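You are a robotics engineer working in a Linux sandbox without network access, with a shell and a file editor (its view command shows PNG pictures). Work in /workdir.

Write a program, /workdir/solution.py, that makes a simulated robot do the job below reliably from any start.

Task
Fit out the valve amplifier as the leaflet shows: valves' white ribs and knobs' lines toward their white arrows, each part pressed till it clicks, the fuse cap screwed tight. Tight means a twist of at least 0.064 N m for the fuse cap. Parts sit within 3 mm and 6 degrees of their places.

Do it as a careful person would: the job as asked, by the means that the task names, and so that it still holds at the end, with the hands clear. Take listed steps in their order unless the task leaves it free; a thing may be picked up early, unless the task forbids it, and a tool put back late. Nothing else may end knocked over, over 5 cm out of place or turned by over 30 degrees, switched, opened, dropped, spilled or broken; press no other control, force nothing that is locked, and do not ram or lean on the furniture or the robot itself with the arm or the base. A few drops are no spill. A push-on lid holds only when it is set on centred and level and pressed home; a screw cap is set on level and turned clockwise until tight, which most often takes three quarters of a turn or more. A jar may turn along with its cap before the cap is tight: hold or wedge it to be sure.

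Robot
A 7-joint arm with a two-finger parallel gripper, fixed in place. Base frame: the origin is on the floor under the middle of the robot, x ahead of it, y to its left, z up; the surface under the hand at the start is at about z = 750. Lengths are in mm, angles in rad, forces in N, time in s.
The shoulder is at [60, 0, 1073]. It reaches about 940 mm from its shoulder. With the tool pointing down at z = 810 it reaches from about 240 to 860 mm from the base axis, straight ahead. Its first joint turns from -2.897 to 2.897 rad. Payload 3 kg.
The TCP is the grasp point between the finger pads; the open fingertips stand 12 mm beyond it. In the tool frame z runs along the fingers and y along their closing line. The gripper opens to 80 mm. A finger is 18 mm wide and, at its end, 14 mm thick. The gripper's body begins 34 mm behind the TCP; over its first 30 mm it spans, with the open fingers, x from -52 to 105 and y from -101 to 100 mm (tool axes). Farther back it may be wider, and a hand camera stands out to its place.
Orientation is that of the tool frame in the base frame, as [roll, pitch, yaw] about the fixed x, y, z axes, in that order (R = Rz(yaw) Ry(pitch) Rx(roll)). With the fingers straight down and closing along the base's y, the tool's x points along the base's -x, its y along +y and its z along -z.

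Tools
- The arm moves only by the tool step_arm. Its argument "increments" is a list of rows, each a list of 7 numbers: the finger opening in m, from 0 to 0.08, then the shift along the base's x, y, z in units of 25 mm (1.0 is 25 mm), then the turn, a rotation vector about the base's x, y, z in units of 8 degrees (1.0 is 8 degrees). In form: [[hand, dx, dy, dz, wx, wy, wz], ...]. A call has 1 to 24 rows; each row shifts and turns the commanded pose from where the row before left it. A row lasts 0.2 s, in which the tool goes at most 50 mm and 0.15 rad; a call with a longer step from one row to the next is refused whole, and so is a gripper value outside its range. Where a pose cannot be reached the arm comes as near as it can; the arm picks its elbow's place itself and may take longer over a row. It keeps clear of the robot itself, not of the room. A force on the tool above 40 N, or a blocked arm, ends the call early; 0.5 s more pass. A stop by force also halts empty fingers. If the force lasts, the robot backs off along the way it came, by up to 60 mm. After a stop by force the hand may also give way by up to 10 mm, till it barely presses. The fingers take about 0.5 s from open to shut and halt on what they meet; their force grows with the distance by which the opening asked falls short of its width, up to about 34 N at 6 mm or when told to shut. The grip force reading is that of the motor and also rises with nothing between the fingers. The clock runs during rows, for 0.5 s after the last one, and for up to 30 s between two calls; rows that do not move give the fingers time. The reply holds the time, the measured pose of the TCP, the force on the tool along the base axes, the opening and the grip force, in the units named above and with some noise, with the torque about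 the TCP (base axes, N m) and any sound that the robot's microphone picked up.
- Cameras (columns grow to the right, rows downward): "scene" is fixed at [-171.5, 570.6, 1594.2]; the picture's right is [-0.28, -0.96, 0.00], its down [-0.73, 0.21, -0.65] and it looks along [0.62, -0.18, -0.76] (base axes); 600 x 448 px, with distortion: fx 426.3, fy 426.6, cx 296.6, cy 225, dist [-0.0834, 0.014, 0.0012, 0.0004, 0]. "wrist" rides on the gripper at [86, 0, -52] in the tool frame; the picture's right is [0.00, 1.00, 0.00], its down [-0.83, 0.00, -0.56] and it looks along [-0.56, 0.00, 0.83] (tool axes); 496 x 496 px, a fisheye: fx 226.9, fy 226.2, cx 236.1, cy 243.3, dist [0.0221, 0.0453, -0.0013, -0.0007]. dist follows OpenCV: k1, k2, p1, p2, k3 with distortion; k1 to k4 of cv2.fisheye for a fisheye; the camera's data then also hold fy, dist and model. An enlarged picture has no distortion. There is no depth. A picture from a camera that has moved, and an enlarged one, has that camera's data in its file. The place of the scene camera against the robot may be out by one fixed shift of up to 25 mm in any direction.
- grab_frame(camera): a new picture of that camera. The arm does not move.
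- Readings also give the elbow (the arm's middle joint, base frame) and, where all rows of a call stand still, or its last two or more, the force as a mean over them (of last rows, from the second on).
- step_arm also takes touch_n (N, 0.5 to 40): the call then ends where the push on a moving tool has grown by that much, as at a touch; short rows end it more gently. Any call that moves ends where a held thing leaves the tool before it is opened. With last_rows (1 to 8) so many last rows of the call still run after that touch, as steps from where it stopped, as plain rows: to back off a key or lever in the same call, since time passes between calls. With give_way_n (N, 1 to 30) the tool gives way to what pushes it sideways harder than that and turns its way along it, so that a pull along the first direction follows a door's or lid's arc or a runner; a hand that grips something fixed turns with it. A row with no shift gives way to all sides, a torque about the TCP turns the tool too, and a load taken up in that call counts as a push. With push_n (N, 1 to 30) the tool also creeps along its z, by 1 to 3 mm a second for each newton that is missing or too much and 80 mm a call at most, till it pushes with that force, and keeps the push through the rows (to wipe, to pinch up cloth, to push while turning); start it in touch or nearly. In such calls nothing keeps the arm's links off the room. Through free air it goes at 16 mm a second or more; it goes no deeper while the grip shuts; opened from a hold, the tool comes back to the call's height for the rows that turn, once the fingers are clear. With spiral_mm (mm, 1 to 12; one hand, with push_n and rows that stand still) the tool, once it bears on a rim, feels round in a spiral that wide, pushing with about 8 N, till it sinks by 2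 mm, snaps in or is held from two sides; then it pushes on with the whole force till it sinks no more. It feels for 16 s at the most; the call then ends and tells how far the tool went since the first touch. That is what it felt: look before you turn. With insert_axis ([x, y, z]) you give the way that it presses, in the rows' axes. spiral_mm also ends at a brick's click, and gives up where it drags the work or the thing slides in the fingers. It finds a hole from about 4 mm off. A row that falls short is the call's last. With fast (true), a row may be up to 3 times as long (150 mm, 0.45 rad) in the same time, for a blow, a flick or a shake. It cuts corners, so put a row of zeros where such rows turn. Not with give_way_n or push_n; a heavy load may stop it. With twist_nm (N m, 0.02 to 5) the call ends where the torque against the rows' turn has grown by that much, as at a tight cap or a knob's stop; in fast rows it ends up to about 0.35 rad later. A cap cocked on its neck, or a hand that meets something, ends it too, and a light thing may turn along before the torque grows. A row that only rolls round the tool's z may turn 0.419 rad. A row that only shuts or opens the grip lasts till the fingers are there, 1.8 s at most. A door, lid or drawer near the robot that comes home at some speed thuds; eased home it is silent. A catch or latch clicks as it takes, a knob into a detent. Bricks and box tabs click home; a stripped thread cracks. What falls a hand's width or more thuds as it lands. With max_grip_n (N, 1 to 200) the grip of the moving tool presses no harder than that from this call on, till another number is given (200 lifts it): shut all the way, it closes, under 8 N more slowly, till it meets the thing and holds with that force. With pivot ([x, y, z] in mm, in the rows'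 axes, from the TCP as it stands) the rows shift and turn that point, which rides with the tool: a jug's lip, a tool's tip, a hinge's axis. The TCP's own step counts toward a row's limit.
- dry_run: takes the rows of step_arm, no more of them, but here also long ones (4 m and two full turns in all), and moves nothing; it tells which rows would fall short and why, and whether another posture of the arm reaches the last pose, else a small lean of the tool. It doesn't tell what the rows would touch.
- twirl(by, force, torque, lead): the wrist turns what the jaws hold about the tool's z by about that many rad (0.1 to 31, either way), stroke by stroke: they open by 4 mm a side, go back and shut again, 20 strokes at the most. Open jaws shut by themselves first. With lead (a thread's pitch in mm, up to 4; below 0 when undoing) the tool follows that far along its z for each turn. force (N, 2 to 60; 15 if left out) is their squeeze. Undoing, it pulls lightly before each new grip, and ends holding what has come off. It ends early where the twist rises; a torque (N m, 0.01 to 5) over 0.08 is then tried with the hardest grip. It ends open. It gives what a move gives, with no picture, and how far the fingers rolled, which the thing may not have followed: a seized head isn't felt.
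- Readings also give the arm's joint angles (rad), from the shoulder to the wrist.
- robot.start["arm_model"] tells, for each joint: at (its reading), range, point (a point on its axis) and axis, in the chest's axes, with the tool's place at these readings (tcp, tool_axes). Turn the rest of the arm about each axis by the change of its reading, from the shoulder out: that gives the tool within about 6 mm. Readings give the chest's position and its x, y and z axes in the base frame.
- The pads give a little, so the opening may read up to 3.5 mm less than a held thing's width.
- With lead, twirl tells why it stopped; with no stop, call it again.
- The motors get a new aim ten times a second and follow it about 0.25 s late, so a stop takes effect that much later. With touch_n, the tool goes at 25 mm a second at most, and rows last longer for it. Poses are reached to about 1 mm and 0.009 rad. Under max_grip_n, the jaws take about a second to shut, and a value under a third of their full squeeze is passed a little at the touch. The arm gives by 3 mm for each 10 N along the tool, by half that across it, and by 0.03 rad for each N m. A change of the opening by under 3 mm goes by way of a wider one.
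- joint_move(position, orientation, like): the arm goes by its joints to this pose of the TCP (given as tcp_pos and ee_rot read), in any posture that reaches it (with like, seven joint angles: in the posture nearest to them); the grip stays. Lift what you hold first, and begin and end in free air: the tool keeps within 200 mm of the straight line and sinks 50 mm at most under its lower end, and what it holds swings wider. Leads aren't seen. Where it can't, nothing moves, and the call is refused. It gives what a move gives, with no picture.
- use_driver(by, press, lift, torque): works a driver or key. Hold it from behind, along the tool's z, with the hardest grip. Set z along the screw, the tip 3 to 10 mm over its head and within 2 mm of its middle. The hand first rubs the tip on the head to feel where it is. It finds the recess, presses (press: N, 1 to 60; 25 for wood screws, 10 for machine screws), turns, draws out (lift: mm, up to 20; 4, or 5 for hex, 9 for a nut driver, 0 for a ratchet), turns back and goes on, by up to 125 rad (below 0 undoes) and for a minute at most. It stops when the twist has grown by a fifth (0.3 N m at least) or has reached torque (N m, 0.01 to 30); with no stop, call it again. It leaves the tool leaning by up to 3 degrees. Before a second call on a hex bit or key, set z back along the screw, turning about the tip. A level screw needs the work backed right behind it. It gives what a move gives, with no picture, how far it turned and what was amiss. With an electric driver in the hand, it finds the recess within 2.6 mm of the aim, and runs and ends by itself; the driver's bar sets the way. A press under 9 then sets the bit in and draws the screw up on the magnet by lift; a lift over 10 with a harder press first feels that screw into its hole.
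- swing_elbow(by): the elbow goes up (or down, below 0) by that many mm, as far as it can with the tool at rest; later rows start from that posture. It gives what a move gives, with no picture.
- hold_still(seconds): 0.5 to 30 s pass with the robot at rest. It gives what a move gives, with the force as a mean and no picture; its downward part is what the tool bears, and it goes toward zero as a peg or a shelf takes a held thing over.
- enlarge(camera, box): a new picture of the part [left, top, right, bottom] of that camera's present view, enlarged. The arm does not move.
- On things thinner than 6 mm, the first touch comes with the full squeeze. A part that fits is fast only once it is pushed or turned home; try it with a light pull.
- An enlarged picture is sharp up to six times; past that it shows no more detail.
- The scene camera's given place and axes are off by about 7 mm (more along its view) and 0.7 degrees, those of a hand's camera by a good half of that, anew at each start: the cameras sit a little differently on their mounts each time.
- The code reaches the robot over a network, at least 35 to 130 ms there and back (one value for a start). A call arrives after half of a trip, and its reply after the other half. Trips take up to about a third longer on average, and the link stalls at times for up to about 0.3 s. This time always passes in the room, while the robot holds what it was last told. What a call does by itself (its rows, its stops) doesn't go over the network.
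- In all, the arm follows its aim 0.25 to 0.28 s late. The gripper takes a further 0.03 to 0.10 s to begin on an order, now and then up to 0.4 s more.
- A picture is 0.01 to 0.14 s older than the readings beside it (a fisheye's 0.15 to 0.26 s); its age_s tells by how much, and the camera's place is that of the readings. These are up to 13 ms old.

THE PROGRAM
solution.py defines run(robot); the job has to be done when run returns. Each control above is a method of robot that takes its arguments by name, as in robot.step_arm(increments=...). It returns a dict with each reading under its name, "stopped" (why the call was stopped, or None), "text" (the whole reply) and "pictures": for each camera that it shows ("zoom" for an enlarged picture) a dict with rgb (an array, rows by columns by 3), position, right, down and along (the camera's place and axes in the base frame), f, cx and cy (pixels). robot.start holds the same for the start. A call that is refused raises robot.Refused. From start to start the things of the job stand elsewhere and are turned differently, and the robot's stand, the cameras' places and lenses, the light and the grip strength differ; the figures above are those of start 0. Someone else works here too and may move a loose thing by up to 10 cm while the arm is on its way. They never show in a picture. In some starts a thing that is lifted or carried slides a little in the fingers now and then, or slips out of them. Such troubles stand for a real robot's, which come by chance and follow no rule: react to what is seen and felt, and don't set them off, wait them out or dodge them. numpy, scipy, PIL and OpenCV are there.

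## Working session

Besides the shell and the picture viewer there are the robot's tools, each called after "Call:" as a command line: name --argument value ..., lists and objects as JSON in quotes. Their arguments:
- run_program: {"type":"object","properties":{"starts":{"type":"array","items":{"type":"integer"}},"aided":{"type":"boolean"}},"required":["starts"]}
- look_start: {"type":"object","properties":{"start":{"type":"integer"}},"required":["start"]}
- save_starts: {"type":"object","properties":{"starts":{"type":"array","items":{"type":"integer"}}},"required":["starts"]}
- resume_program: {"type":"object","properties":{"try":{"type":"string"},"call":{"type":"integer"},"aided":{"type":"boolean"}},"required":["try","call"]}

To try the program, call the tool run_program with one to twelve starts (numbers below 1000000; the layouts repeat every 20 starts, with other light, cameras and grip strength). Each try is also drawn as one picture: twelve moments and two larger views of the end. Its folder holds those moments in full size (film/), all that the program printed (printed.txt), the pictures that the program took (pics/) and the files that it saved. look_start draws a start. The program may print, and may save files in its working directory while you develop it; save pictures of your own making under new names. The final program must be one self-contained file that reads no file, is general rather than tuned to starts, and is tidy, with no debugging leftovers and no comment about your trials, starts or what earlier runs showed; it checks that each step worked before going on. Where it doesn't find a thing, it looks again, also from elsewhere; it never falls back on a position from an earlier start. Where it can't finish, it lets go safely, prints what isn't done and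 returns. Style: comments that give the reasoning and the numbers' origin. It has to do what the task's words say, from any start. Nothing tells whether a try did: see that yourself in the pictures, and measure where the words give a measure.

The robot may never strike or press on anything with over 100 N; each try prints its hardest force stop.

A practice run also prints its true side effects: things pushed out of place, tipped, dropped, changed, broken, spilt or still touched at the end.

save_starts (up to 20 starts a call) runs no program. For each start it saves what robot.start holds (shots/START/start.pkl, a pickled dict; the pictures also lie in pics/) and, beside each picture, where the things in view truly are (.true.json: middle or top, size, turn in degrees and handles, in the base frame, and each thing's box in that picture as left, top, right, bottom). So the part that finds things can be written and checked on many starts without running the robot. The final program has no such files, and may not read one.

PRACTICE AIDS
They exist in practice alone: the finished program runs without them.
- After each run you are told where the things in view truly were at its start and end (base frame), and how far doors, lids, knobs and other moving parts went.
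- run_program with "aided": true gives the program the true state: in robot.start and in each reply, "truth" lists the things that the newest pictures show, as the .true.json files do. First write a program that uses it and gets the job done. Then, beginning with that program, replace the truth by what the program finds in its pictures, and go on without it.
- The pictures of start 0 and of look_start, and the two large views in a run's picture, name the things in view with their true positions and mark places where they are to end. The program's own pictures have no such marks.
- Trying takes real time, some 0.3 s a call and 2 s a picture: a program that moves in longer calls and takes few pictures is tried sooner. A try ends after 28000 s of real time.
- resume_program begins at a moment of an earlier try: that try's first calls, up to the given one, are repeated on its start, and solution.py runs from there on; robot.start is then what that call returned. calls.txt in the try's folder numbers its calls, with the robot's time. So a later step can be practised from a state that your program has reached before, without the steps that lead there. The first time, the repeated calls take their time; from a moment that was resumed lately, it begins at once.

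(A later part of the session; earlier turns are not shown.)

```bash
cd /workdir && cat src/c_arm.py src/d_chassis.py
```

```text
# ---------------------------------------------------------------- the arm

class Dropped(Trouble):
    """The held part has left the fingers."""


class Arm:
    """Moves the tool by absolute poses and takes pictures with the hand camera."""

    # The arm gives 0.3 mm/N along the tool by its data; with the pads it measures about 0.5.
    GIVE = 0.5

    def __init__(self, robot):
        self.robot = robot
        self.reading = robot.start
        self.aim = self.pose            # the commanded pose, which rows are counted from
        self.jaws = min(robot.start["opening"], 80.0)
        self.mount = np.zeros(6)        # how the hand camera really sits, see View.remount
        self.sounds = ""

    @property
    def pose(self):
        return measured_pose(self.reading)

    @property
    def force(self):
        return np.array(self.reading.get("mean force", self.reading["contact_force"]), float)

    @property
    def opening(self):
        return self.reading["opening"]

    def note(self, reading):
        self.reading = reading
        self.sounds += " ".join(line for line in reading["text"].splitlines() if "heard" in line)

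    def follow(self, poses, rest=0, **guards):
        """One row for each pose, then rest rows at rest. Returns why it stopped, or None."""
        poses = list(poses)
        poses += [poses[-1] if poses else self.aim] * rest
        for first in range(0, len(poses), 24):
            start, rows = self.aim, []
            for pose in poses[first:first + 24]:
                turn = Rotation.from_matrix(axes(pose) @ axes(self.aim).T).as_rotvec(degrees=True)
                rows.append([self.jaws / 1000, *((pose - self.aim)[:3] / 25).tolist(), *(turn / 8).tolist()])
                self.aim = pose.copy()
            self.note(self.robot.step_arm(increments=rows, **guards))
            why = self.reading["stopped"] or ("out of reach" if "out of reach" in self.reading["text"] else None)
            if why and "row's line" in why and np.allclose(start[3:], self.aim[3:]):
                # After a touch the commanded pose lies on the line, as far along as the tool got.
                along = unit((self.aim - start)[:3])
                self.aim = shifted(self.aim, along * ((self.pose - self.aim)[:3] @ along))
            elif why:
                self.aim = self.pose
            elif "push_n" in guards:
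                self.aim = shifted(self.pose, -self.GIVE * self.force[2] * UP)
            if why:
                return why
        return None

    def move(self, *goals, step=45.0, turn=8.4, rest=0, **guards):
        """Straight from goal to goal; the last row of each leg is halved to round it off less."""
        poses, last = [], self.aim
        for goal in goals:
            leg = between(last, goal, step, turn)
            if len(leg) > 1 and step > 20:
                leg.insert(-1, (leg[-2] + 2 * leg[-1]) / 3)
            poses, last = poses + leg, goal
        return self.follow(poses, rest, **guards)

    def trim(self, goal, point=np.zeros(3), within=0.6):
        """Bring a point (tool axes) over its place in the goal pose; joint friction leaves 1-2 mm."""
        for _ in range(3):
            error = self.pose[:3] + axes(self.pose) @ point - goal[:3] - axes(goal) @ point
            if np.linalg.norm(error[:2]) < within:
                break
            self.aim = shifted(goal, 0.7 * error)   # a full correction tends to overshoot
            self.move(goal, rest=1)

    def grip(self, opening, force=None):
        self.jaws = float(np.clip(opening, 0, 80))
        self.follow([], rest=2, **({"max_grip_n": force} if force else {}))

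    def picture(self, camera="wrist"):
        picture = self.robot.grab_frame(camera=camera)["pictures"][camera]
        return View(picture, self.reading, self.mount) if camera == "wrist" else View(picture)

    def zoom(self, points):
        """An enlarged picture from the hand camera that takes in these points."""
        start = self.robot.start
        lens = View(start["pictures"]["wrist"], start, self.mount)
        # Carry the points back to the start pose, for which the camera's data are at hand.
        in_tool = (np.reshape(points, (-1, 3)) - self.pose[:3]) @ axes(self.pose)
        pixels = lens.project(in_tool @ axes(lens.pose).T + lens.pose[:3])
        size = lens.rgb.shape[0] - 1
        half = np.clip(np.ptp(pixels, axis=0).max() / 2, size / 12, size * 0.3)   # sharp up to 6 times
        middle = np.clip((pixels.min(0) + pixels.max(0)) / 2, half, size - half)
        box = [int(v) for v in np.r_[middle - half, middle + half]]
        return View(self.robot.enlarge(camera="wrist", box=box)["pictures"]["zoom"], self.reading, self.mount)


CAMERA = np.array([86.0, 0.0, -52.0])   # the hand camera in tool axes


def looking_at(point, distance, heading, tilt=0.0, slant=34.0):
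    """The pose whose camera sees the point from that distance, slant degrees off the tool's z.

    34 degrees is the middle of the picture.
    """
    pose = pose_at(point, heading, tilt)
    ray = np.array([-np.sin(np.radians(slant)), 0.0, np.cos(np.radians(slant))])
    return pose_at(point - axes(pose) @ (CAMERA + distance * ray), heading, tilt)


# ---------------------------------------------------------------- the chassis

# Its frame lies on the table under its middle, u to the right and v to the back as seen from
# the front. The measures come from calibrated close pictures and from touching.
TABLE_Z = 750.0          # as given; the calibration measures it
DECK = 53.5
SOCKET_TOP = 69.5
SOCKETS = np.array([[u, -4.0, SOCKET_TOP] for u in (-128, -64, 0, 64, 128)])
PIN_HOLES = 8.73 * toward(22.5 + 45.0 * np.arange(8))     # eight dark dots in each white socket
HOLDER, PILOT = (-136.0, -61.0), (-88.0, -61.0)
SHAFTS = [(u, -61.0) for u in (-34.0, 20.0, 74.0, 128.0)]
CUPS = [(-34.0, 54.0), (34.0, 54.0)]
TRANSFORMERS = [((-154, 34), (-80, 80)), ((89, 34), (150, 80))]


def turned_match(image, seen, draw, yaws, scale):
    """Correlate a drawing, turned to each yaw, with a top view. Returns score, pixel, yaw.

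    draw(points) gives the drawing's value and weight at points of its own frame.
    """
    reach = np.arange(-204.0, 204.1, scale)
    seen = seen.astype(np.float32)
    image = np.where(seen > 0, image - np.median(image[seen > 0]), 0).astype(np.float32)
    best = (-1.0, None, None)
    for yaw in yaws:
        value, weight = (a.astype(np.float32) for a in draw(grid(reach, reach) @ spin(yaw)))

        def total(picture, kernel):
            return cv2.filter2D(picture, -1, kernel, borderType=cv2.BORDER_CONSTANT)

        count = np.maximum(total(seen, weight), 1.0)
        mean_i, mean_t = total(image, weight) / count, total(seen, weight * value) / count
        spread_i = np.maximum(total(image ** 2, weight) / count - mean_i ** 2, 0) + 0.01
        spread_t = np.maximum(total(seen, weight * value ** 2) / count - mean_t ** 2, 0) + 0.01
        score = (total(image, weight * value) / count - mean_i * mean_t) / np.sqrt(spread_i * spread_t)
        score *= np.sqrt(count / weight.sum())     # a half-hidden match counts for less
        pixel = np.unravel_index(score.argmax(), score.shape)
        if score[pixel] > best[0]:
            best = (float(score[pixel]), pixel, yaw)
    return best


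def draw_deck(points):
    u, v = np.abs(points[..., 0]), np.abs(points[..., 1])
    return (u < 160) & (v < 85), (u < 180) & (v < 105)


def draw_fittings(points):
    def near(places, radius):
        return np.any([np.linalg.norm(points[..., :2] - p[:2], axis=-1) < radius for p in places], 0)
    value = near(SOCKETS, 16) - 0.4 * near(np.array(CUPS), 19)
    return value, near(SOCKETS, 27) | near(np.array(CUPS), 30) | near(-np.array(CUPS), 30)


def spot_chassis(view):
    """Score and rough frame of the one large blue rectangle within the arm's reach."""
    points = grid(np.arange(-400.0, 1000, 6), np.arange(-1000.0, 1000, 6), TABLE_Z + DECK)
    seen = view.shows(points) & (np.linalg.norm(points - view.centre, axis=-1) < 1500)
    if seen.sum() < 1000:
        return 0.0, None
    # The deck is 0.3 to 0.45 bluer than the whitest things in view, grey metal about 0.1.
    light = lightness(view.rgb)
    blue = blueness(cv2.GaussianBlur(view.rgb, (0, 0), 1.0))
    blue -= np.median(blue[light > np.percentile(light, 97)])
    blue = view.sample(points, np.clip((blue - 0.15) / 0.2, 0, 1))
    score, pixel, yaw = turned_match(blue, seen, draw_deck, range(0, 180, 10), 6.0)
    origin = points[pixel] - DECK * UP
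    return score, Frame(origin, yaw if toward(yaw + 90) @ origin > 0 else yaw - 180)


def find_sockets(view, rough):
    """Score and frame from the row of white sockets; the dark cups tell back from front."""
    span = np.arange(-260.0, 260, 2)
    points = rough.world(grid(span, span, SOCKET_TOP))
    light = view.sample(points, cv2.GaussianBlur(lightness(view.rgb), (0, 0), 0.8))
    yaws = np.r_[np.arange(-20, 21, 2), np.arange(160, 201, 2)]
    score, pixel, yaw = turned_match(light, view.shows(points), draw_fittings, yaws, 2.0)
    return score, Frame(points[pixel] - SOCKET_TOP * UP, wrap(rough.yaw + yaw))


def pin_holes(view, chassis, sockets, search):
    """(point in the chassis frame, pixel) of the pin holes seen in these sockets."""
    scale, found = 0.25, []
    span = np.arange(-13.0, 13.01, scale)
    patch = grid(span, span)
    radius = np.linalg.norm(patch, axis=-1)
    dots = np.min(np.linalg.norm(patch[:, :, None] - PIN_HOLES, axis=-1), -1) < 1.6
    drawing = ndimage.gaussian_filter(np.where(radius < 4, 0.4, 1.0 - dots), 0.4 / scale).astype(np.float32)
    span = np.arange(-13.0 - search, 13.01 + search, scale)
    for socket in sockets:
        local = socket + grid(span, span)
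        points = chassis.world(local)
        if not view.shows(chassis.world(socket)):
            continue
        grey = view.sample(points).mean(-1)
        match = cv2.matchTemplate(grey, drawing, cv2.TM_CCOEFF_NORMED, mask=(radius < 13).astype(np.float32))
        _, score, _, (column, row) = cv2.minMaxLoc(np.nan_to_num(match, posinf=0, neginf=0))
        if score < 0.6:
            continue
        middle = local[row + len(drawing) // 2, column + len(drawing) // 2]
        for hole in PIN_HOLES:
            place = middle + hole
            for _ in range(3):   # the middle of the darkness within 2.9 mm, the gap to the next hole
                inside = np.linalg.norm(local - place, axis=-1) < 2.9
                white, black = np.percentile(grey[inside], 85), grey[inside].min()
                weight = np.maximum(0.75 * white + 0.25 * black - grey[inside], 0) + 1e-6
                place = weight @ local[inside] / weight.sum()
            if black < 0.75 * white and view.shows(chassis.world(place)):
                found.append((socket + hole, view.project(chassis.world(place))))
    return found


def fit_chassis(sightings, chassis, mount, calibrate):
    """Fit the chassis frame (with calibrate also its height and the camera's mount) to pin holes.

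    sightings holds (view, pin holes). Returns frame, mount and the typical miss in mm.
    """
    sightings = [(view, *map(np.array, zip(*holes))) for view, holes in sightings if holes]
    start = np.r_[chassis.origin[:2], chassis.yaw, chassis.origin[2], mount]
    free = 10 if calibrate else 3

    def unpack(values):
        full = np.r_[values, start[free:]]
        return Frame(full[[0, 1, 3]], full[2]), full[4:]

    def misses(values):
        frame, trial = unpack(values)
        out = []
        for view, local, pixels in sightings:
            view.remount(trial)
            points = frame.world(local)
            mm_per_pixel = (points - view.centre) @ view.axes[2] / view.picture["f"]
            out.append((view.project(points) - pixels) * mm_per_pixel[:, None])
        return np.concatenate(out).ravel()

    values = least_squares(misses, start[:free], loss="soft_l1", f_scale=0.15, x_scale="jac").x
    return *unpack(values), float(np.median(np.abs(misses(values))))
```

```bash
cd /workdir && cat src/e_leaflet.py src/f_kinds.py src/g_plan.py
```

```text
# ---------------------------------------------------------------- the leaflet

# An A3 sheet on a stand, measured in pictures: it leans back by 30 degrees. It is by far the
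# tallest thing near the work, so the hand has to know where it stands. Its frame lies on the
# table under the middle of its lower edge.
SHEET_HALF_WIDTH, SHEET_LOW, SHEET_HIGH, SHEET_LEAN = 211.0, 4.0, 308.0, np.radians(30.0)


def on_sheet(across, up):
    across, up = np.broadcast_arrays(across, up)
    return np.stack([across, up * np.sin(SHEET_LEAN), up * np.cos(SHEET_LEAN)], -1).reshape(-1, 3)


def sheet_border(inset):
    across, up = np.linspace(-190, 190, 16), np.linspace(25, 285, 14)
    side = SHEET_HALF_WIDTH - inset
    return np.vstack([on_sheet(across, SHEET_LOW + inset), on_sheet(across, SHEET_HIGH - inset),
                      on_sheet(side, up), on_sheet(-side, up)])


def climb(score, start, steps, halvings):
    """Hill climbing on a shrinking grid; score rates rows of candidates."""
    best, steps = np.array(start, float), np.array(steps, float)
    moves = np.array(list(product((0, -1, 1), repeat=len(best))))
    for _ in range(40):
        values = score(best + moves * steps)
        pick = values.argmax()
        best = best + moves[pick] * steps
        if pick == 0:
            steps, halvings = steps / 2, halvings - 1
        if halvings < 0:
            break
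    return best, float(values[pick])


def find_leaflet(views, chassis, near=None):
    """Score (0 to 1) and frame of the sheet, by its white margin against the darker room."""
    # Wood has little blue, so paper stands out most in that channel.
    maps = [np.log(cv2.GaussianBlur(view.rgb[..., 2], (0, 0), 0.8) + 8) for view in views]

    def score(places, inset):
        turn = np.radians(places[:, 2:3])

        def place(local):
            x, y, z = local.T
            return np.stack([places[:, :1] + x * np.cos(turn) - y * np.sin(turn),
                             places[:, 1:2] + x * np.sin(turn) + y * np.cos(turn),
                             chassis.origin[2] + z + 0 * turn], -1)

        inner, outer = place(sheet_border(inset)), place(sheet_border(-inset))
        total = 0.0
        for view, blue in zip(views, maps):
            paper = np.clip(view.sample(inner, blue) - np.percentile(blue, 95) + 1.0, 0, 0.5) / 0.5
            step = np.clip(view.sample(inner, blue) - view.sample(outer, blue), -0.3, 0.9) / 0.9
            total = total + (paper * step * view.shows(outer)).mean(1)
        return total / len(views)

    if near is None:
        spots = chassis.world(grid(np.arange(-700, 701, 20), np.arange(-220, 241, 20))).reshape(-1, 3)
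        places = np.array([[x, y, chassis.yaw + turn] for x, y, _ in spots for turn in range(-32, 33, 8)])
        places = places[np.argsort(-score(places, 16.0))[:5]]
    else:
        places = [[*near.origin[:2], near.yaw]]
    fits = []
    for place in places:
        for inset in (12.0, 6.0, 3.0):
            place, value = climb(lambda rows: score(rows, inset), place, [inset, inset, inset / 4], 2)
        fits.append((value, Frame(np.r_[place[:2], chassis.origin[2]], place[2])))
    return max(fits, key=lambda fit: fit[0])


# ---------------------------------------------------------------- the parts

@dataclass(frozen=True, eq=False)
class Kind:
    """A kind of part. All are round; heights count from the foot (a valve's spigot tip)."""
    name: str
    outline: tuple      # (height, radius) from the foot up, measured in close pictures
    grips: tuple        # heights for the TCP, the firmest first; the pads reach 12 lower
    width: float        # what the opening reads when it is held
    stands: float       # its foot over the table, on the board or in the tray
    sits: float         # its foot over the table once it is home
    entry: float        # how far above home it first meets its seat
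    mark: float = None  # where its rib or line has to point, in the chassis frame
    squeeze: float = 25.0

    @property
    def height(self):
        return self.outline[-1][0]

    def radius(self, height):
        return np.interp(height, *np.transpose(self.outline))


def valve(name, glass, grips):
    # The valves' arrows are in front of the sockets, the knobs' arrows behind the shafts.
    outline = ((0, 4), (13.9, 4), (14, 15), (32, 15), (32.1, 13), *glass)
    return Kind(name, outline, grips, 26.0, 6.0, 55.7, 14.0, mark=-90.0)


FUSE = Kind("fuse", ((0, 3.2), (32, 3.2)), (35.5,), 5.9, 6.0, 54.0, 23.0, squeeze=15.0)
JEWEL = Kind("lamp jewel", ((0, 9.5), (9, 9.5), (9.5, 8.3), (15, 7), (20, 2)), (14.5, 16.5), 18.7, 6.0, 58.4, 14.0)
CAP = Kind("fuse cap", ((0, 11.5), (20.3, 11.5), (22, 4)), (18.0, 21.0), 22.2, 6.0, 72.7, 13.5)
KNOB = Kind("pointer knob", ((0, 12.3), (2.5, 12.3), (3, 10.4), (19.3, 9.2)), (18.0, 21.0, 24.0), 19.6, 6.0, 57.7,
            12.0, mark=90.0)
CAPACITOR = Kind("capacitor", ((0, 17), (56.7, 17)), (46.0, 52.0, 56.0), 33.5, 20.0, 54.4, 11.0)
SHIELD = Kind("valve shield", ((0, 19.6), (77.7, 19.6)), (66.0, 73.0, 77.0), 39.5, 20.0, 54.3, 71.0)
PREAMP = valve("preamp valve", ((61, 13), (69, 6)), (56.0, 62.0, 65.0))
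OUTPUT = valve("output valve", ((82, 13), (90, 6)), (76.0, 83.0))
RECTIFIER = valve("rectifier valve", ((69, 19), (83, 13), (94, 13), (102, 6)), (95.5,))

# The leaflet's steps 2 to 8 (step 1 is the bare chassis): what goes where.
STEPS = [(FUSE, HOLDER), (JEWEL, PILOT), (CAP, HOLDER),
         *[(KNOB, shaft) for shaft in SHAFTS],
         *[(CAPACITOR, cup) for cup in CUPS],
         *[(PREAMP, socket) for socket in SOCKETS[3:]],
         *[(SHIELD, socket) for socket in SOCKETS[3:]],
         (RECTIFIER, SOCKETS[0]), *[(OUTPUT, socket) for socket in SOCKETS[1:3]]]


@dataclass(eq=False)
class Part:
    """A part and its place, in the base frame or, while it is held, in tool axes."""
    kind: Kind
    foot: np.ndarray
    turn: np.ndarray = field(default_factory=lambda: np.eye(3))   # columns: mark, sideways, axis

    def at(self, local):
        return np.asarray(local, float) @ self.turn.T + self.foot

    def in_tool(self, pose):
        return Part(self.kind, (self.foot - pose[:3]) @ axes(pose), axes(pose).T @ self.turn)

    def in_room(self, pose):
        return Part(self.kind, axes(pose) @ self.foot + pose[:3], axes(pose) @ self.turn)

    def pose_to_put(self, foot, turn):
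        """The tool pose that brings this held part to that place."""
        tool = turn @ self.turn.T
        return pose_from(foot - tool @ self.foot, tool)


# ---------------------------------------------------------------- keeping clear

def round_points(outline):
    """Points about 5 mm apart on the side and the top of an upright round thing."""
    heights, radii = np.transpose(outline)
    rings = [(z, np.interp(z, heights, radii)) for z in np.arange(heights[0], heights[-1], 8.0)]
    rings += [*outline, *[(heights[-1], r) for r in np.arange(1.0, radii[-1], 6.0)]]
    return np.vstack([r * toward(np.linspace(0, 360, int(1.3 * r) + 3, endpoint=False)) + z * UP for z, r in rings])


def block_points(low, high, bottom, top):
    """Points on the top and the sides of a level box."""
    xs, ys = (np.linspace(a, b, int((b - a) / 7) + 2) for a, b in zip(low, high))
    lid = grid(xs, ys)
    rim = np.vstack([lid[0], lid[-1], lid[:, 0], lid[:, -1]])
    return np.vstack([lid.reshape(-1, 3) + top * UP, *[rim + z * UP for z in np.arange(top - 12, bottom, -12)]])


def chassis_points():
    posts = [(HOLDER, ((DECK, 11.5), (67, 11.5), (67.1, 7), (77, 7))),
             (PILOT, ((DECK, 10.6), (57, 10.6), (57.1, 5), (72, 5))),
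             *[(shaft, ((DECK, 7), (58, 7), (58.1, 3.2), (70, 3.2))) for shaft in SHAFTS],
             *[(socket, ((DECK, 17), (SOCKET_TOP, 16))) for socket in SOCKETS],
             *[(cup, ((DECK, 21), (65, 21))) for cup in CUPS]]
    return np.vstack([block_points((-160, -85), (160, 85), 0, DECK),
                      *[block_points(low, high, DECK, 111.0) for low, high in TRANSFORMERS],
                      *[round_points(outline) + [*place[:2], 0] for place, outline in posts]])


def leaflet_points():
    across, up = np.linspace(-SHEET_HALF_WIDTH, SHEET_HALF_WIDTH, 43), np.linspace(SHEET_LOW, SHEET_HIGH, 39)
    # Its prop runs from the top edge down to the table some 45 mm farther back.
    prop = on_sheet(across, SHEET_HIGH)[:, None] + np.linspace(0, 1, 20)[:, None] * [0, 45, -265]
    return np.vstack([on_sheet(*np.meshgrid(across, up)), prop[[0, -1]].reshape(-1, 3)])


def clearance(poses, points, opening, held=None):
    """The least gap (up to 30) between the points and the hand, with its part, at these poses.

    The fingers are placed more exactly than the far ends of the hand, so their gap counts double.
    """
    low, high = np.moveaxis(hand_boxes(opening), 1, 0)
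    weight = np.where(np.arange(len(low)) < 4, 1.0, 2.0)
    least = 30.0
    for pose, tool in zip(poses, axes(np.array(poses))):
        local = (points - pose[:3]) @ tool
        local = local[(np.abs(local[:, :2]) < 140).all(1) & (local[:, 2] < 140)]
        close = local[local[:, 2] < 30, None]
        gaps = np.linalg.norm(np.maximum(np.maximum(low - close, close - high), 0), axis=-1) * weight
        least = gaps.min(initial=least)
        if held:
            x, y, z = ((local - held.foot) @ held.turn).T
            widest = max(r for _, r in held.kind.outline)
            gaps = np.hypot(np.maximum(np.hypot(x, y) - widest, 0), np.maximum(np.maximum(-z, z - held.kind.height), 0))
            least = gaps.min(initial=least)
    return float(least)


ROOMY, TIGHT = 9.0, 3.0   # gaps: ample, and the least that the errors of sight and arm allow
SPARE = 11.0              # the open fingers stand this much wider than the part


def rating(pose, points, opening):
    """The cost of working straight down onto this pose: 0 where it is roomy, inf where it can't be."""
    if not (in_reach(pose) and in_reach(shifted(pose, 110 * UP))):
        return np.inf
    gap = clearance([shifted(pose, rise * UP) for rise in (0, 15, 40)], points, opening)
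    return np.inf if gap < TIGHT else 6.0 * max(ROOMY - gap, 0)


def best_placing(held, foot, yaw, points, heading):
    """Cost and pose for putting the held part upright at foot: turned to yaw or, with yaw None,
    so that the hand heads as nearly along heading as there is room."""
    points = points[np.linalg.norm((points - foot)[:, :2], axis=1) > 9]   # not the seat itself
    if yaw is None:
        plain = heading - held.pose_to_put(foot, np.eye(3))[3]
        options = [(0.05 * abs(turn), plain + turn) for turn in sorted(range(-100, 101, 10), key=abs)]
    else:
        options = [(0.0, yaw)]
    best = (np.inf, None)
    for cost, angle in options:
        if cost < best[0]:
            pose = held.pose_to_put(foot, spin(angle))
            best = min(best, (cost + rating(pose, points, held.kind.width + SPARE), pose), key=lambda b: b[0])
    return best


def best_grasp(part, points, heading, onward):
    """Cost and pose of the best grasp from above of an upright part.

    heading is the preferred one; onward(held) is the cost of putting the part down so held.
    A tilt leaves the pads upright and gains reach. A roll tips the part, so it comes last.
    """
    options = [(0.08 * abs(turn) + 0.3 * abs(tilt) + 4.0 * rank + (25 + 2.0 * abs(roll) if roll else 0),
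                turn, tilt, roll, height)
               for turn in range(-120, 121, 6) for tilt in (0, 8, 16, 24, -8) for roll in (0, -5, 5, -10, 10, -15, 15)
               for rank, height in enumerate(part.kind.grips)]
    best = (np.inf, None)
    for cost, turn, tilt, roll, height in sorted(options):
        if cost >= best[0]:
            break
        pose = pose_at(part.at(height * UP), heading + turn, tilt, roll)
        cost += rating(pose, points, part.kind.width + SPARE)
        if cost < best[0]:
            cost += onward(part.in_tool(pose_at(pose[:3], heading + turn, tilt)))
            best = min(best, (cost, pose), key=lambda b: b[0])
    return best


def route(start, goal, points, opening, held, front):
    """Corners of a way that goes up, across and down, as low as leaves 14 mm of room.

    Where the leaflet is in the way it bends toward front.
    """
    def level(pose, height):
        return np.r_[pose[:2], height, pose[3:]]

    lowest = max(start[2], goal[2])
    options = [(rise + 0.5 * bend, rise, bend) for rise in np.arange(0, 1140 - lowest, 10) for bend in (0, 70, 140)]
    for _, rise, bend in sorted(options) or [(0, 0, 0)]:
        first, last = level(start, lowest + rise), level(goal, lowest + rise)
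        way = [first, shifted((first + last) / 2, bend * front), last] if bend else [first, last]
        poses = [first] + [pose for a, b in zip(way, way[1:]) for pose in between(a, b, 15.0, 8.0)]
        if all(clearance(poses[k::4], points, opening, held) >= 14 for k in range(min(4, len(poses)))):
            return way + [goal]
    raise Trouble("there is no clear way for the hand")
```

```bash
cd /workdir && cat src/j_job.py src/z_dev.py src/zz_aided.py lib.py
```

```text
# ---------------------------------------------------------------- the job

class Job:
    def __init__(self, robot):
        self.arm = Arm(robot)
        self.chassis = self.leaflet = None
        self.loose = []       # parts seen on the table
        self.fitted = []      # parts on the chassis, in its frame
        self.held = None      # the part in the fingers, in tool axes

    @property
    def heading(self):
        """The heading at which the camera is in front of the chassis and looks at it."""
        return self.chassis.yaw + 90

    def obstacles(self, without=None):
        own = [chassis_points(), *[part.at(round_points(part.kind.outline)) for part in self.fitted]]
        rest = [part.at(round_points(part.kind.outline)) for part in self.loose if part is not without]
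        return np.vstack([self.chassis.world(np.vstack(own)), self.leaflet.world(leaflet_points()), *rest])

    def go(self, *goals, **how):
        """A move that should meet nothing."""
        why = self.arm.move(*goals, **how)
        if why:
            raise Trouble(f"a move was stopped: {why}")

    def travel(self, goal):
        way = route(self.arm.aim, goal, self.obstacles(), max(self.arm.jaws, self.arm.opening), self.held,
                    -toward(self.heading))
        self.go(*way, rest=2)

    # ---- getting one's bearings

    def find_chassis(self):
        arm, start = self.arm, self.arm.robot.start
        views = [View(start["pictures"]["wrist"], start), View(start["pictures"]["scene"])]
        score, rough = max((spot_chassis(view) for view in views), key=lambda found: found[0])
        over = pose_at(rough.world([0, -60, 330]), rough.yaw + 90)
        height = max(arm.aim[2], over[2])
        self.go(np.r_[arm.aim[:2], height, arm.aim[3:]], np.r_[over[:2], height, over[3:]], over, rest=2)
        view = arm.picture()
        score, self.chassis = find_sockets(view, rough)
        score, self.leaflet = find_leaflet([view], self.chassis)
        return view

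    def calibrate(self, overview):
        arm, sightings = self.arm, []
        row = SOCKETS[[0, -1]] + [[-25, 0, 0], [25, 0, 0]]
        for distance, turn, tilt, slant in ((280, 0, 0, 25), (220, 75, 0, 30), (210, 10, 15, 34),
                                            (230, -10, -15, 20), (220, -75, 0, 30)):
            self.travel(looking_at(self.chassis.world(SOCKETS[2]), distance, self.heading + turn, tilt, slant))
            view = arm.zoom(self.chassis.world(row))
            sightings.append((view, pin_holes(view, self.chassis, SOCKETS, 12)))
            if len(sightings) == 1:
                self.chassis, _, _ = fit_chassis(sightings, self.chassis, arm.mount, False)
        self.chassis, arm.mount, miss = fit_chassis(sightings, self.chassis, arm.mount, True)
        overview.remount(arm.mount)
        _, self.leaflet = find_leaflet([overview], self.chassis, self.leaflet)

    def check_chassis(self, place):
        arm = self.arm
        near = SOCKETS[np.argsort(np.linalg.norm(SOCKETS[:, :2] - place[:2], axis=1))[:3]]
        view = arm.zoom(self.chassis.world(np.vstack([near + [20, 20, 0], near - [20, 20, 0]])))
        self.seen_chassis(view)

    # ---- handling

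    def seat(self, kind, place):
        """Where the foot of a part of this kind belongs, and its turn (None: any)."""
        return self.chassis.world([*place[:2], kind.sits]), None if kind.mark is None else self.chassis.yaw + kind.mark

    def choose(self, kind, place):
        """The loose part of this kind that is best to get at, and the grasp for it."""
        foot, yaw = self.seat(kind, place)
        plans = []
        for part in self.loose:
            if part.kind is kind:
                points = self.obstacles(without=part)
                # The camera should face a valve's rib, and look along a knob's line.
                heading = self.heading if yaw is None else bearing(part.turn[:, 0]) - kind.mark + 90
                cost, grasp = best_grasp(part, points, heading,
                                         lambda held: best_placing(held, foot, yaw, points, self.heading)[0])
                plans.append((cost, part, grasp))
        if not plans:
            raise Trouble(f"no {kind.name} is to be seen")
        cost, part, grasp = min(plans, key=lambda plan: plan[0])
        if grasp is None:
            raise Trouble(f"the hand has no room to take the {kind.name}")
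        return part, grasp

    def pick(self, part, grasp):
        arm, kind = self.arm, part.kind
        height = grasp[2] - part.foot[2]
        arm.jaws = kind.width + SPARE
        self.travel(shifted(grasp, (kind.height + 28 - height) * UP))
        self.look_closely(part)
        grasp = np.r_[part.at(height * UP), grasp[3:]]
        arm.aim = shifted(arm.aim, 0.7 * (arm.pose - arm.aim)[:3])
        self.go(shifted(grasp, (kind.height + 20 - height) * UP), grasp, step=10, rest=1, touch_n=5)
        arm.grip(0, kind.squeeze)
        if abs(arm.opening - kind.width) > 3.5:
            raise Trouble(f"the fingers closed to {arm.opening} mm on the {kind.name}")
        self.loose.remove(part)
        self.held = part.in_tool(arm.pose)
        self.held.foot[1] = 0.0     # the fingers centre it
        self.go(shifted(arm.aim, 25 * UP), step=9, rest=2)
        self.look_in_hand()

    def put(self, place):
        """Bring the held part over its seat and push it in. Returns the pose at which it is home."""
        arm, kind = self.arm, self.held.kind

        def home():
            cost, pose = best_placing(self.held, *self.seat(kind, place), self.obstacles(), self.heading)
            if pose is None:
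                raise Trouble(f"the hand has no room to fit the {kind.name}")
            return pose

        self.travel(shifted(home(), (kind.entry + 16) * UP))
        self.check_chassis(place)
        self.look_in_hand()
        goal = home()
        above = shifted(goal, (kind.entry + 4) * UP)
        arm.aim = shifted(arm.aim, 0.7 * (arm.pose - arm.aim)[:3])
        self.go(above, step=10, rest=1)
        arm.trim(above, self.held.foot)
        arm.sounds = ""
        # A touch stop draws the tool back a little, so this guarded part ends before the click.
        gap = arm.pose[2] - goal[2]
        for _ in range(6):
            why = arm.move(shifted(goal, 5 * UP), step=4, rest=1, touch_n=5)
            before, gap = gap, arm.pose[2] - goal[2]
            if gap < 7.5:
                return goal
            if before - gap < 1:
                arm.follow([], rest=2, push_n=9, spiral_mm=4, insert_axis=[0, 0, -1])
                goal[:2] = arm.pose[:2]
        raise Trouble(f"the {kind.name} stops {gap:.0f} mm above its seat")

    def push(self, goal, force):
        """Push the held part down to goal and on with about that force."""
        arm = self.arm
        self.go(np.r_[arm.aim[:2], goal[2] - arm.GIVE * force, arm.aim[3:]], step=4, rest=3)
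        missing = force - arm.force[2]
        if missing > 0.35 * force:
            self.go(shifted(arm.aim, -arm.GIVE * missing * UP), step=4, rest=3)

    def press(self, goal):
        arm = self.arm
        for force in (15, 26):
            self.push(goal, force)
            if "snap" in arm.sounds:
                return
        raise Trouble("no click")

    def let_go(self, rise):
        arm, kind = self.arm, self.held.kind
        if arm.force[2] > 5:
            # Ease off first, or the hand would spring down; 3 N stay, so as never to pull.
            self.go(shifted(arm.aim, arm.GIVE * (arm.force[2] - 3) * UP), step=5, rest=2)
        arm.grip(kind.width + SPARE)
        self.held = None
        self.go(shifted(arm.aim, rise * UP), step=20, rest=2)

    def screw(self, goal):
        arm = self.arm
        points = self.obstacles()
        middle = self.chassis.world([*HOLDER, 0])
        middle[2] = arm.pose[2] - 1
        first = arm.aim[3]
        headings = np.arange(first - 150, first + 151, 5.0)
        free = [rating(np.r_[middle - 3 * UP, h, 0, 0], points, CAP.width + SPARE) < 15 for h in headings]
        runs, _ = ndimage.label(free)
        room = headings[runs == runs[30]] if free[30] else np.array([first])
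        low, high = room[0], min(room[-1], room[0] + 150)
        turned = 0.0
        for stroke in range(40):
            start = arm.pose[3]
            push = {"push_n": 4} if turned < 120 else {}
            why = arm.follow(between(arm.aim, np.r_[arm.aim[:3], low, arm.aim[4:]], 10, 20), rest=2, twist_nm=0.16, **push)
            turned += start - arm.pose[3]
            if why and start - arm.pose[3] < 10:
                return
            if not why or arm.pose[3] < low + 15:
                height = middle[2] - min(turned / 360, 3.0)
                arm.grip(CAP.width + SPARE)
                back = np.r_[middle[:2], height, high, 0, 0]
                self.go(np.r_[back[:3], arm.aim[3:]], back, turn=20, rest=1)
                arm.trim(back, within=1.0)
                arm.grip(0, 28)
        raise Trouble("the fuse cap does not get tight")

    def fit(self, kind, place):
        arm = self.arm
        self.pick(*self.choose(kind, place))
        goal = self.put(place)
        if kind in (FUSE, CAP):
            self.push(goal, 4)
        else:
            self.press(goal)
        if kind is CAP:
            self.screw(goal)
        top = self.held.in_room(arm.pose).at(kind.height * UP)[2]
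        self.let_go(top + 24 - arm.pose[2])
        self.fitted.append(Part(kind, np.r_[place[:2], kind.sits], spin(kind.mark or 0.0)))
        self.check_fitted(self.fitted[-1])


# ================================================================ DEV ONLY
import pickle, time, sys
np.set_printoptions(precision=2, suppress=True, linewidth=220)
LOG = open('x.txt', 'w')
def log(*a): print(*a, file=LOG, flush=True)
class Spy:
    SKIP = ('t','tcp_pos','ee_rot','contact_force','mean force','wrist_torque','opening','gripper_force','joint angles','elbow','chest position','chest axes',"joints allow a turn about the tool's z of")
    def __init__(s, robot):
        s.robot = robot; s.start = robot.start; s.Refused = robot.Refused; s.calls = []; s.truth = robot.start.get('truth', []); s.t0 = time.time(); s.tag = {}
        pickle.dump(robot.start, open('start.pkl', 'wb'))
    def __getattr__(s, name):
        def call(**kw):
            f = sys._getframe(1); chain = []
            while f and len(chain) < 6:
                if f.f_code.co_name not in ('follow', 'run', '<module>', '<listcomp>'): chain.append(f.f_code.co_name)
                if f.f_code.co_name == 'run': break
                f = f.f_back
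            r = getattr(s.robot, name)(**kw)
            if 'truth' in r and r['pictures']: s.truth = r['truth']
            keep = {k: v for k, v in r.items() if k != 'pictures'}
            keep['pictures'] = {c: {k: v for k, v in p.items() if k != 'rgb'} for c, p in r.get('pictures', {}).items()}
            s.calls.append((name, kw, keep, chain, dict(s.tag)))
            extra = [l[:90] for l in r['text'].split('\n') if l.split(':')[0] not in s.SKIP] if name in ('step_arm', 'hold_still') else ''
            if 'tcp_pos' in r:
                log(len(s.calls), f"{r['t']:.1f}", '<'.join(chain[:3]), len(kw.get('increments', [])) or name[:4], np.round(measured_pose(r), 1), 'F', np.round(r.get('mean force', r['contact_force']), 1), 'o', r['opening'], extra or '')
            return r
        return call
    def save(s):
        pickle.dump(s.calls, open('calls.pkl', 'wb')); log('real', time.time() - s.t0)
KINDS = {k.name: k for k, _ in STEPS}
def true_part(t):
    k = KINDS[t['name']]
    return Part(k, np.array([*t['centre'][:2], t['foot_top_z'][0]], float), spin(t['yaw'] + (k.mark or 0.0)))
def around(part, m=8):
    r = max(r for _, r in part.kind.outline) + m
    return part.at(corners([(-r, -r, 0), (r, r, part.kind.height)]))
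class Aided(Job):
    def truth_of(self, part):
        self.arm.picture(); mid = part.at(part.kind.height / 2 * UP)
        T = [t for t in self.arm.robot.truth if t['name'] == part.kind.name]
        return min(T, key=lambda t: np.linalg.norm(t['centre'] - mid), default=None), mid
    def tag(self, what, part=None):
        self.arm.robot.tag = dict(what=what, mount=self.arm.mount, chassis=(self.chassis.origin, self.chassis.yaw), leaflet=(self.leaflet.origin, self.leaflet.yaw), part=part and (part.kind.name, part.foot.copy(), part.turn.copy()))
    def survey(self):
        arm = self.arm
        for name, spot, d, slant in (('tray', [310, -35, 60], 300, 25), ('board', [-290, -110, 10], 300, 18)):
            c = self.chassis.world(spot); self.travel(looking_at(c, d, self.heading, 0, slant))
            self.tag(name + '_wide'); arm.picture()
            new = [true_part(t) for t in arm.robot.truth if t['name'] in KINDS and (self.chassis.local(t['centre'])[0] > 0) == (name == 'tray')]
            by = {p.kind: p for p in new}
            if name == 'board' and CAP not in by and JEWEL in by and FUSE in by and not any(p.kind is CAP for p in self.fitted): new.append(Part(CAP, (by[JEWEL].foot + by[FUSE].foot) / 2))
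            self.loose += new
            self.tag(name); arm.zoom(np.vstack([around(p, 20) for p in new]))
        log('loose', len(self.loose))
    def look_closely(self, part):
        self.tag('pre_wide', part); t, mid = self.truth_of(part)
        self.tag('pre', part); self.arm.zoom(around(part))
        if t is None: log('!! no truth'); return
        if np.linalg.norm(t['centre'] - mid) > 3.5: log('!! MOVED', t, mid); raise Trouble('moved')
    def look_in_hand(self):
        part = self.held.in_room(self.arm.pose)
        self.tag('hand_wide', part); t, mid = self.truth_of(part)
        self.tag('hand', part); self.arm.zoom(around(part))
        if t is None: log('!! no truth'); return
        e = (t['centre'] - mid) @ axes(self.arm.pose)
        log('  hand', part.kind.name, e, 'tilt', t['tilt'], 'yaw', round(wrap(t['yaw'] + (part.kind.mark or 0) - bearing(part.turn[:, 0]))), '!! SLID' if np.abs(e).max() > 2 or t['tilt'] > 1 else '')
        if np.abs(e).max() > 2: self.held.foot += e * [1, 0, 1]
    def check_chassis(self, place):
        self.tag('seat'); super().check_chassis(place)
    def seen_chassis(self, view):
        holes = pin_holes(view, self.chassis, SOCKETS, 4)
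        if len(holes) >= 6:
            f, _, miss = fit_chassis([(view, holes)], self.chassis, self.arm.mount, False)
            log('  chassis', len(holes), self.chassis.local(f.world(np.mean([h[0] for h in holes], 0))) - np.mean([h[0] for h in holes], 0), round(f.yaw - self.chassis.yaw, 2), round(miss, 2))
        else: log('  chassis not seen', len(holes))
    def check_fitted(self, own):
        part = Part(own.kind, self.chassis.world(own.foot), spin(self.chassis.yaw) @ own.turn)
        self.tag('done_wide', part); t, mid = self.truth_of(part)
        self.tag('done', part); self.arm.zoom(around(part))
        log('DONE', part.kind.name, t and (t['centre'] - mid, 'tilt', t['tilt'], 'yaw', round(wrap(t['yaw'] - self.chassis.yaw))), repr(self.arm.sounds))
        if own.kind is FUSE and self.arm.robot.start['tcp_pos'][0] > 400:
            arm = self.arm; arm.grip(0); p = arm.aim.copy(); arm.trim(np.r_[part.foot[:2], p[2:]])
            arm.move(shifted(arm.aim, -30 * UP), step=3, rest=2, touch_n=18); arm.move(p)
def run(robot):
    spy = Spy(robot)
    try:
        job = Aided(spy); job.calibrate(job.find_chassis())
        log('cal', job.chassis, job.arm.mount[:3], np.degrees(job.arm.mount[3:]), job.leaflet)
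        job.survey()
        for kind, place in STEPS:
            log('STEP', kind.name, place)
            try: job.fit(kind, place)
            except Trouble as e:
                log('!! TROUBLE', e); print(kind.name, e)
                if job.held: job.tag('trouble'); job.arm.picture(); log([(t['name'], t['centre'], t['tilt']) for t in spy.truth]); break
                if str(e) == 'moved':
                    job.arm.move(shifted(job.arm.aim, 120 * UP)); old = [p.foot for p in job.loose]; job.loose = []; job.survey()
                    job.loose = [p for p in job.loose if abs(job.chassis.local(p.foot)[0]) > 165]
                    log('!! now', [(p.kind.name, p.foot) for p in job.loose if min(np.linalg.norm(p.foot - o) for o in old) > 2]); job.fit(kind, place)
    finally:
        spy.save()
import glob, pickle, json, sys, time
exec(''.join(open(f).read() for f in sorted(glob.glob('/workdir/src/[a-y]_*.py'))))
np.set_printoptions(precision=2,suppress=True,linewidth=200)
def start_truth(s):
    T={}
    for c in('scene','wrist'):
        for t in json.load(open(f'/workdir/shots/{s}/pics/000_{c}.true.json'))['things']:
            T[(t['name'],tuple(t['centre']))]=t
    return list(T.values())
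import os
def load_run(d):
    """start reading, list of (call no, View, truth, tag, chain)"""
    st=pickle.load(open(d+'/start.pkl','rb')); calls=pickle.load(open(d+'/calls.pkl','rb'))
    files=[f for f in sorted(glob.glob(d+'/pics/*.png'),key=lambda f:int(os.path.basename(f).split('_')[0])) if not os.path.basename(f).startswith('000_')]
    out=[]; last=st; k=0
    for n,(name,kw,r,chain,tag) in enumerate(calls,1):
        if 'tcp_pos' in r: last=r
        for cam,p in r['pictures'].items():
            p=dict(p,rgb=cv2.imread(files[k])[:,:,::-1].copy()); k+=1
            out.append(dict(n=n,view=View(p,last if cam!='scene' else None),truth=r.get('truth',[]),tag=tag,chain=chain,file=files[k-1],cam=cam))
    return st,out
```

```bash
cd /workdir && for s in 40 52 56; do echo == $s; grep -E "DONE|hand |!!|cal " runs/021_start$s/x.txt | grep -v "<" | cut -c1-140; done | head -170
```

```text
== 40
cal Frame(origin=array([600.45, 416.07, 749.98]), yaw=np.float64(-44.800076100492376)) [-2.43 -3.6   0.38] [0.12 0.06 0.27] Frame(origin=arr
  hand fuse [ 0.07  0.27 -0.5 ] tilt 0 yaw 0 
  hand fuse [-0.14 -0.65 -0.5 ] tilt 0 yaw 0 
DONE fuse (array([ 1.03, -0.61,  0.02]), 'tilt', 0, 'yaw', 2) ''
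  hand lamp jewel [-0.14  0.09 -0.7 ] tilt 0 yaw -2 
  hand lamp jewel [ 0.06 -0.21  0.1 ] tilt 0 yaw -2 
DONE lamp jewel (array([-0.03,  0.21, -0.38]), 'tilt', 0, 'yaw', 30) 'heard: snap'
!! no truth
!! no truth
!! no truth
DONE fuse cap None ''
  hand pointer knob [ 0.16  0.61 -0.68] tilt 0 yaw 0 
  hand pointer knob [-0.41  0.3   0.01] tilt 0 yaw 0 
DONE pointer knob (array([-0.34, -0.74, -0.33]), 'tilt', 0, 'yaw', 0) 'heard: snap'
  hand pointer knob [-0.09  0.16 -0.15] tilt 0 yaw 0 
  hand pointer knob [ 0.14  0.04 -0.25] tilt 0 yaw 0 
DONE pointer knob (array([-0.66, -0.69, -0.33]), 'tilt', 0, 'yaw', 0) 'heard: snap'
  hand pointer knob [-0.27  0.51  0.09] tilt 0 yaw 0 
  hand pointer knob [-0.58 -0.41  0.13] tilt 0 yaw 0 
DONE pointer knob (array([ 0.02, -0.64, -0.33]), 'tilt', 0, 'yaw', 4) 'heard: snap'
  hand pointer knob [ 0.22 -0.06 -0.05] tilt 0 yaw -1 
  hand pointer knob [-0.54 -0.25  0.05] tilt 0 yaw -1 
DONE pointer knob (array([-0.29, -0.59, -0.33]), 'tilt', 0, 'yaw', -1) 'heard: snap'
  hand capacitor [0.71 0.14 0.05] tilt 0 yaw 0 
  hand capacitor [-0.16  0.3  -0.15] tilt 0 yaw 0 
DONE capacitor (array([-0.38, -1.34,  0.27]), 'tilt', 0, 'yaw', -26) 'heard: snap'
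  hand capacitor [ 0.22 -0.14 -0.65] tilt 0 yaw -1 
  hand capacitor [ 0.36 -0.28 -0.35] tilt 0 yaw -1 
DONE capacitor (array([ 0.37, -0.42,  0.27]), 'tilt', 1, 'yaw', 13) 'heard: snap'
  hand preamp valve [ 0.   -0.59  0.2 ] tilt 0 yaw 0 
  hand preamp valve [ 0.72 -0.13 -0.19] tilt 0 yaw -1 
DONE preamp valve (array([-1.04, -1.13,  0.82]), 'tilt', 0, 'yaw', 0) 'heard: snap'
  hand preamp valve [-0.26 -0.79 -0.1 ] tilt 0 yaw -1 
  hand preamp valve [-0.42  0.05 -0.5 ] tilt 0 yaw -1 
DONE preamp valve (array([-0.46, -1.03,  0.82]), 'tilt', 0, 'yaw', -1) 'heard: snap'
  hand valve shield [-0.48  0.04  0.05] tilt 0 yaw -1 
  hand valve shield [ 0.39 -0.83 -0.75] tilt 0 yaw -1 
DONE valve shield (array([-0.04, -1.13, -0.13]), 'tilt', 0, 'yaw', 13) 'heard: snap'
  hand valve shield [-0.01  0.79 -0.46] tilt 0 yaw -1 
  hand valve shield [ 0.1   0.34 -0.66] tilt 0 yaw -1 
DONE valve shield (array([-0.46, -1.03, -0.13]), 'tilt', 0, 'yaw', 53) 'heard: snap'
  hand rectifier valve [-0.7  -0.36 -0.2 ] tilt 1 yaw 0 
  hand rectifier valve [-0.52 -0.38 -0.2 ] tilt 1 yaw -1 
DONE rectifier valve (array([ 0.19, -0.42,  0.32]), 'tilt', 0, 'yaw', 0) 'heard: snap'
  hand output valve [-0.04  0.51  0.  ] tilt 0 yaw -1 
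  hand output valve [-0.23  0.43  0.6 ] tilt 0 yaw -1 
DONE output valve (array([-0.22, -1.32,  0.32]), 'tilt', 0, 'yaw', -1) 'heard: snap'
  hand output valve [-0.12 -0.26 -0.38] tilt 0 yaw 0 
  hand output valve [-0.49  0.56  0.27] tilt 1 yaw -1 
DONE output valve (array([-0.63, -1.23,  0.32]), 'tilt', 0, 'yaw', 0) 'heard: snap'
== 52
cal Frame(origin=array([551.45, 362.92, 749.24]), yaw=np.float64(-40.60910900522412)) [ 2.93  0.09 -0.79] [ 0.13  0.63 -0.39] Frame(origin=a
  hand fuse [-0.17  0.41  0.1 ] tilt 0 yaw 2 
  hand fuse [ 0.19  0.07 -0.19] tilt 0 yaw 3 
DONE fuse (array([-1.5 , -1.13,  0.76]), 'tilt', 0, 'yaw', 11) ''
  hand lamp jewel [-0.22 -0.28  0.3 ] tilt 0 yaw 2 
  hand lamp jewel [-0.48  0.34 -0.6 ] tilt 0 yaw 2 
DONE lamp jewel (array([ 0.06, -0.89,  0.36]), 'tilt', 0, 'yaw', -2) 'heard: snap'
!! no truth
!! no truth
!! no truth
DONE fuse cap None ''
  hand pointer knob [-0.84 -0.27 -0.25] tilt 0 yaw 0 
  hand pointer knob [-0.07  0.37  0.25] tilt 0 yaw 1 
DONE pointer knob (array([-0.93, -0.74,  0.41]), 'tilt', 0, 'yaw', 0) 'heard: snapheard: popheard: snap'
  hand pointer knob [-0.2   0.03 -0.85] tilt 0 yaw 0 
  hand pointer knob [-0.12  0.17 -0.45] tilt 1 yaw 1 
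DONE pointer knob (array([-0.93,  0.4 ,  0.41]), 'tilt', 0, 'yaw', 0) 'heard: snapheard: popheard: snap'
  hand pointer knob [-0.85  0.17 -0.55] tilt 0 yaw 1 
  hand pointer knob [-0.73 -0.29  0.14] tilt 0 yaw 1 
DONE pointer knob (array([0.08, 0.55, 0.41]), 'tilt', 0, 'yaw', 1) 'heard: snap'
  hand pointer knob [ 0.53  0.18 -0.61] tilt 0 yaw 0 
  hand pointer knob [0.33 0.38 0.13] tilt 0 yaw 0 
DONE pointer knob (array([0.08, 0.7 , 0.41]), 'tilt', 0, 'yaw', 0) 'heard: snap'
  hand capacitor [-0.21  0.7  -0.36] tilt 0 yaw 0 
  hand capacitor [-0.52  0.7  -0.36] tilt 1 yaw 1 
DONE capacitor (array([-0.79, -0.05,  1.01]), 'tilt', 1, 'yaw', -39) 'heard: snap'
  hand capacitor [ 0.17 -0.43  0.15] tilt 0 yaw 0 
  hand capacitor [ 0.81  0.02 -0.05] tilt 0 yaw 0 
DONE capacitor (array([-1.41,  0.21,  1.01]), 'tilt', 0, 'yaw', 1) 'heard: snap'
  hand preamp valve [ 0.61 -0.04 -0.3 ] tilt 0 yaw 0 
  hand preamp valve [ 0.05 -0.93 -0.1 ] tilt 0 yaw 0 
DONE preamp valve (array([-1.43, -0.23,  1.56]), 'tilt', 0, 'yaw', 1) 'heard: snap'
  hand preamp valve [-0.46 -0.9  -0.3 ] tilt 1 yaw 0 
  hand preamp valve [-0.47 -1.09 -0.4 ] tilt 0 yaw -1 
DONE preamp valve (array([-1.02,  0.43,  1.56]), 'tilt', 0, 'yaw', 1) 'heard: snap'
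  hand valve shield [ 0.82 -0.21 -0.55] tilt 0 yaw 0 
  hand valve shield [1.3  0.1  0.05] tilt 0 yaw 0 
DONE valve shield (array([-0.43,  0.77,  0.61]), 'tilt', 0, 'yaw', 1) 'heard: snap'
  hand valve shield [-0.14 -0.64 -0.25] tilt 1 yaw 0 
  hand valve shield [-0.   -0.18 -0.05] tilt 1 yaw 0 
DONE valve shield (array([-0.02,  1.43,  0.61]), 'tilt', 0, 'yaw', 31) 'heard: snap'
  hand rectifier valve [ 0.77  0.91 -0.3 ] tilt 1 yaw 0 
  hand rectifier valve [ 0.75  1.07 -0.8 ] tilt 1 yaw 0 
DONE rectifier valve (array([-1.67, -1.2 ,  1.06]), 'tilt', 0, 'yaw', 0) 'heard: snap'
  hand output valve [-0.06  0.33 -0.5 ] tilt 1 yaw 1 
  hand output valve [-0.76  0.44 -0.1 ] tilt 1 yaw 0 
DONE output valve (array([-1.26, -0.54,  1.06]), 'tilt', 0, 'yaw', 2) 'heard: snap'
  hand output valve [0.37 0.11 0.  ] tilt 0 yaw 0 
  hand output valve [0.8  0.52 0.3 ] tilt 1 yaw 0 
DONE output valve (array([-1.85,  0.11,  1.06]), 'tilt', 0, 'yaw', 1) 'heard: snap'
== 56
cal Frame(origin=array([568.88, 382.07, 749.86]), yaw=np.float64(-41.26870064341475)) [2.91 2.28 1.08] [0.3  0.   0.24] Frame(origin=array([
  hand fuse [ 0.58 -0.26  0.  ] tilt 0 yaw 0 
  hand fuse [ 0.21 -0.07  0.3 ] tilt 0 yaw 0 
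DONE fuse (array([-1.43,  0.07,  0.14]), 'tilt', 0, 'yaw', 2) ''
  hand lamp jewel [ 0.53  0.21 -0.3 ] tilt 0 yaw 0 
  hand lamp jewel [ 0.15  0.32 -0.5 ] tilt 0 yaw 1 
DONE lamp jewel (array([-0.51, -0.27, -0.26]), 'tilt', 0, 'yaw', 21) 'heard: snap'
!! no truth
!! no truth
!! no truth
DONE fuse cap None ''
  hand pointer knob [-0.59  0.37  0.34] tilt 0 yaw 0 
  hand pointer knob [-0.04  0.26  0.36] tilt 0 yaw 0 
DONE pointer knob (array([-1.09, -0.65, -0.21]), 'tilt', 0, 'yaw', -1) 'heard: snapheard: popheard: snap'
  hand pointer knob [-0.22  0.15 -0.15] tilt 0 yaw 1 
  hand pointer knob [-0.56 -0.24 -0.15] tilt 0 yaw 0 
DONE pointer knob (array([-0.68, -0.03, -0.21]), 'tilt', 0, 'yaw', 0) 'heard: snapheard: popheard: snap'
  hand pointer knob [-0.65  0.04 -0.05] tilt 0 yaw 1 
  hand pointer knob [-0.63  0.05 -0.35] tilt 0 yaw 1 
DONE pointer knob (array([-0.27, -0.42, -0.21]), 'tilt', 0, 'yaw', 1) 'heard: snap'
  hand pointer knob [-0.34 -0.2  -0.51] tilt 1 yaw 1 
  hand pointer knob [-0.12  0.25 -0.14] tilt 0 yaw 1 
DONE pointer knob (array([-0.86,  0.2 , -0.21]), 'tilt', 0, 'yaw', 1) 'heard: snap'
  hand capacitor [-0.08 -0.43  0.15] tilt 0 yaw 0 
  hand capacitor [ 0.33  0.53 -0.12] tilt 1 yaw 0 
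DONE capacitor (array([-0.95, -0.09,  0.39]), 'tilt', 1, 'yaw', -26) 'heard: snap'
  hand capacitor [ 0.69 -0.28 -0.05] tilt 0 yaw 1 
  hand capacitor [ 0.57 -0.76 -0.35] tilt 0 yaw 1 
DONE capacitor (array([-1.06, -0.24,  0.39]), 'tilt', 0, 'yaw', 5) 'heard: snap'
  hand preamp valve [-0.66 -0.11 -0.3 ] tilt 0 yaw 0 
  hand preamp valve [-0.89 -0.42 -0.3 ] tilt 0 yaw 0 
DONE preamp valve (array([-1.35, -0.85,  0.94]), 'tilt', 0, 'yaw', 1) 'heard: snap'
  hand preamp valve [ 0.14 -0.12 -0.1 ] tilt 0 yaw 0 
  hand preamp valve [ 0.09 -0.39  0.  ] tilt 1 yaw 0 
DONE preamp valve (array([-1.45, -0.64,  0.94]), 'tilt', 0, 'yaw', 0) 'heard: snap'
  hand valve shield [-0.01 -0.56 -0.55] tilt 0 yaw 0 
  hand valve shield [-0.2  -0.91  0.04] tilt 0 yaw 0 
DONE valve shield (array([-0.35,  0.15, -0.01]), 'tilt', 0, 'yaw', 4) 'heard: snap'
  hand valve shield [0.16 0.05 0.25] tilt 0 yaw 0 
  hand valve shield [-0.25  0.08  0.04] tilt 0 yaw 0 
DONE valve shield (array([-0.45,  0.36, -0.01]), 'tilt', 0, 'yaw', 34) 'heard: snap'
  hand rectifier valve [ 0.13  0.27 -0.2 ] tilt 1 yaw 0 
  hand rectifier valve [ 0.27  0.11 -0.4 ] tilt 1 yaw 0 
DONE rectifier valve (array([-1.04, -0.5 ,  0.44]), 'tilt', 0, 'yaw', 0) 'heard: snap'
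  hand output valve [ 0.32 -0.44 -0.4 ] tilt 0 yaw 1 
  hand output valve [-0.51 -0.88 -0.31] tilt 1 yaw 1 
DONE output valve (array([-1.14, -0.28,  0.44]), 'tilt', 0, 'yaw', 1) 'heard: snap'
  hand output valve [ 0.3   0.41 -0.2 ] tilt 0 yaw 1 
  hand output valve [-0.16  0.61  0.51] tilt 0 yaw 0 
DONE output valve (array([-1.24, -1.07,  0.44]), 'tilt', 0, 'yaw', 0) 'heard: snap'
```

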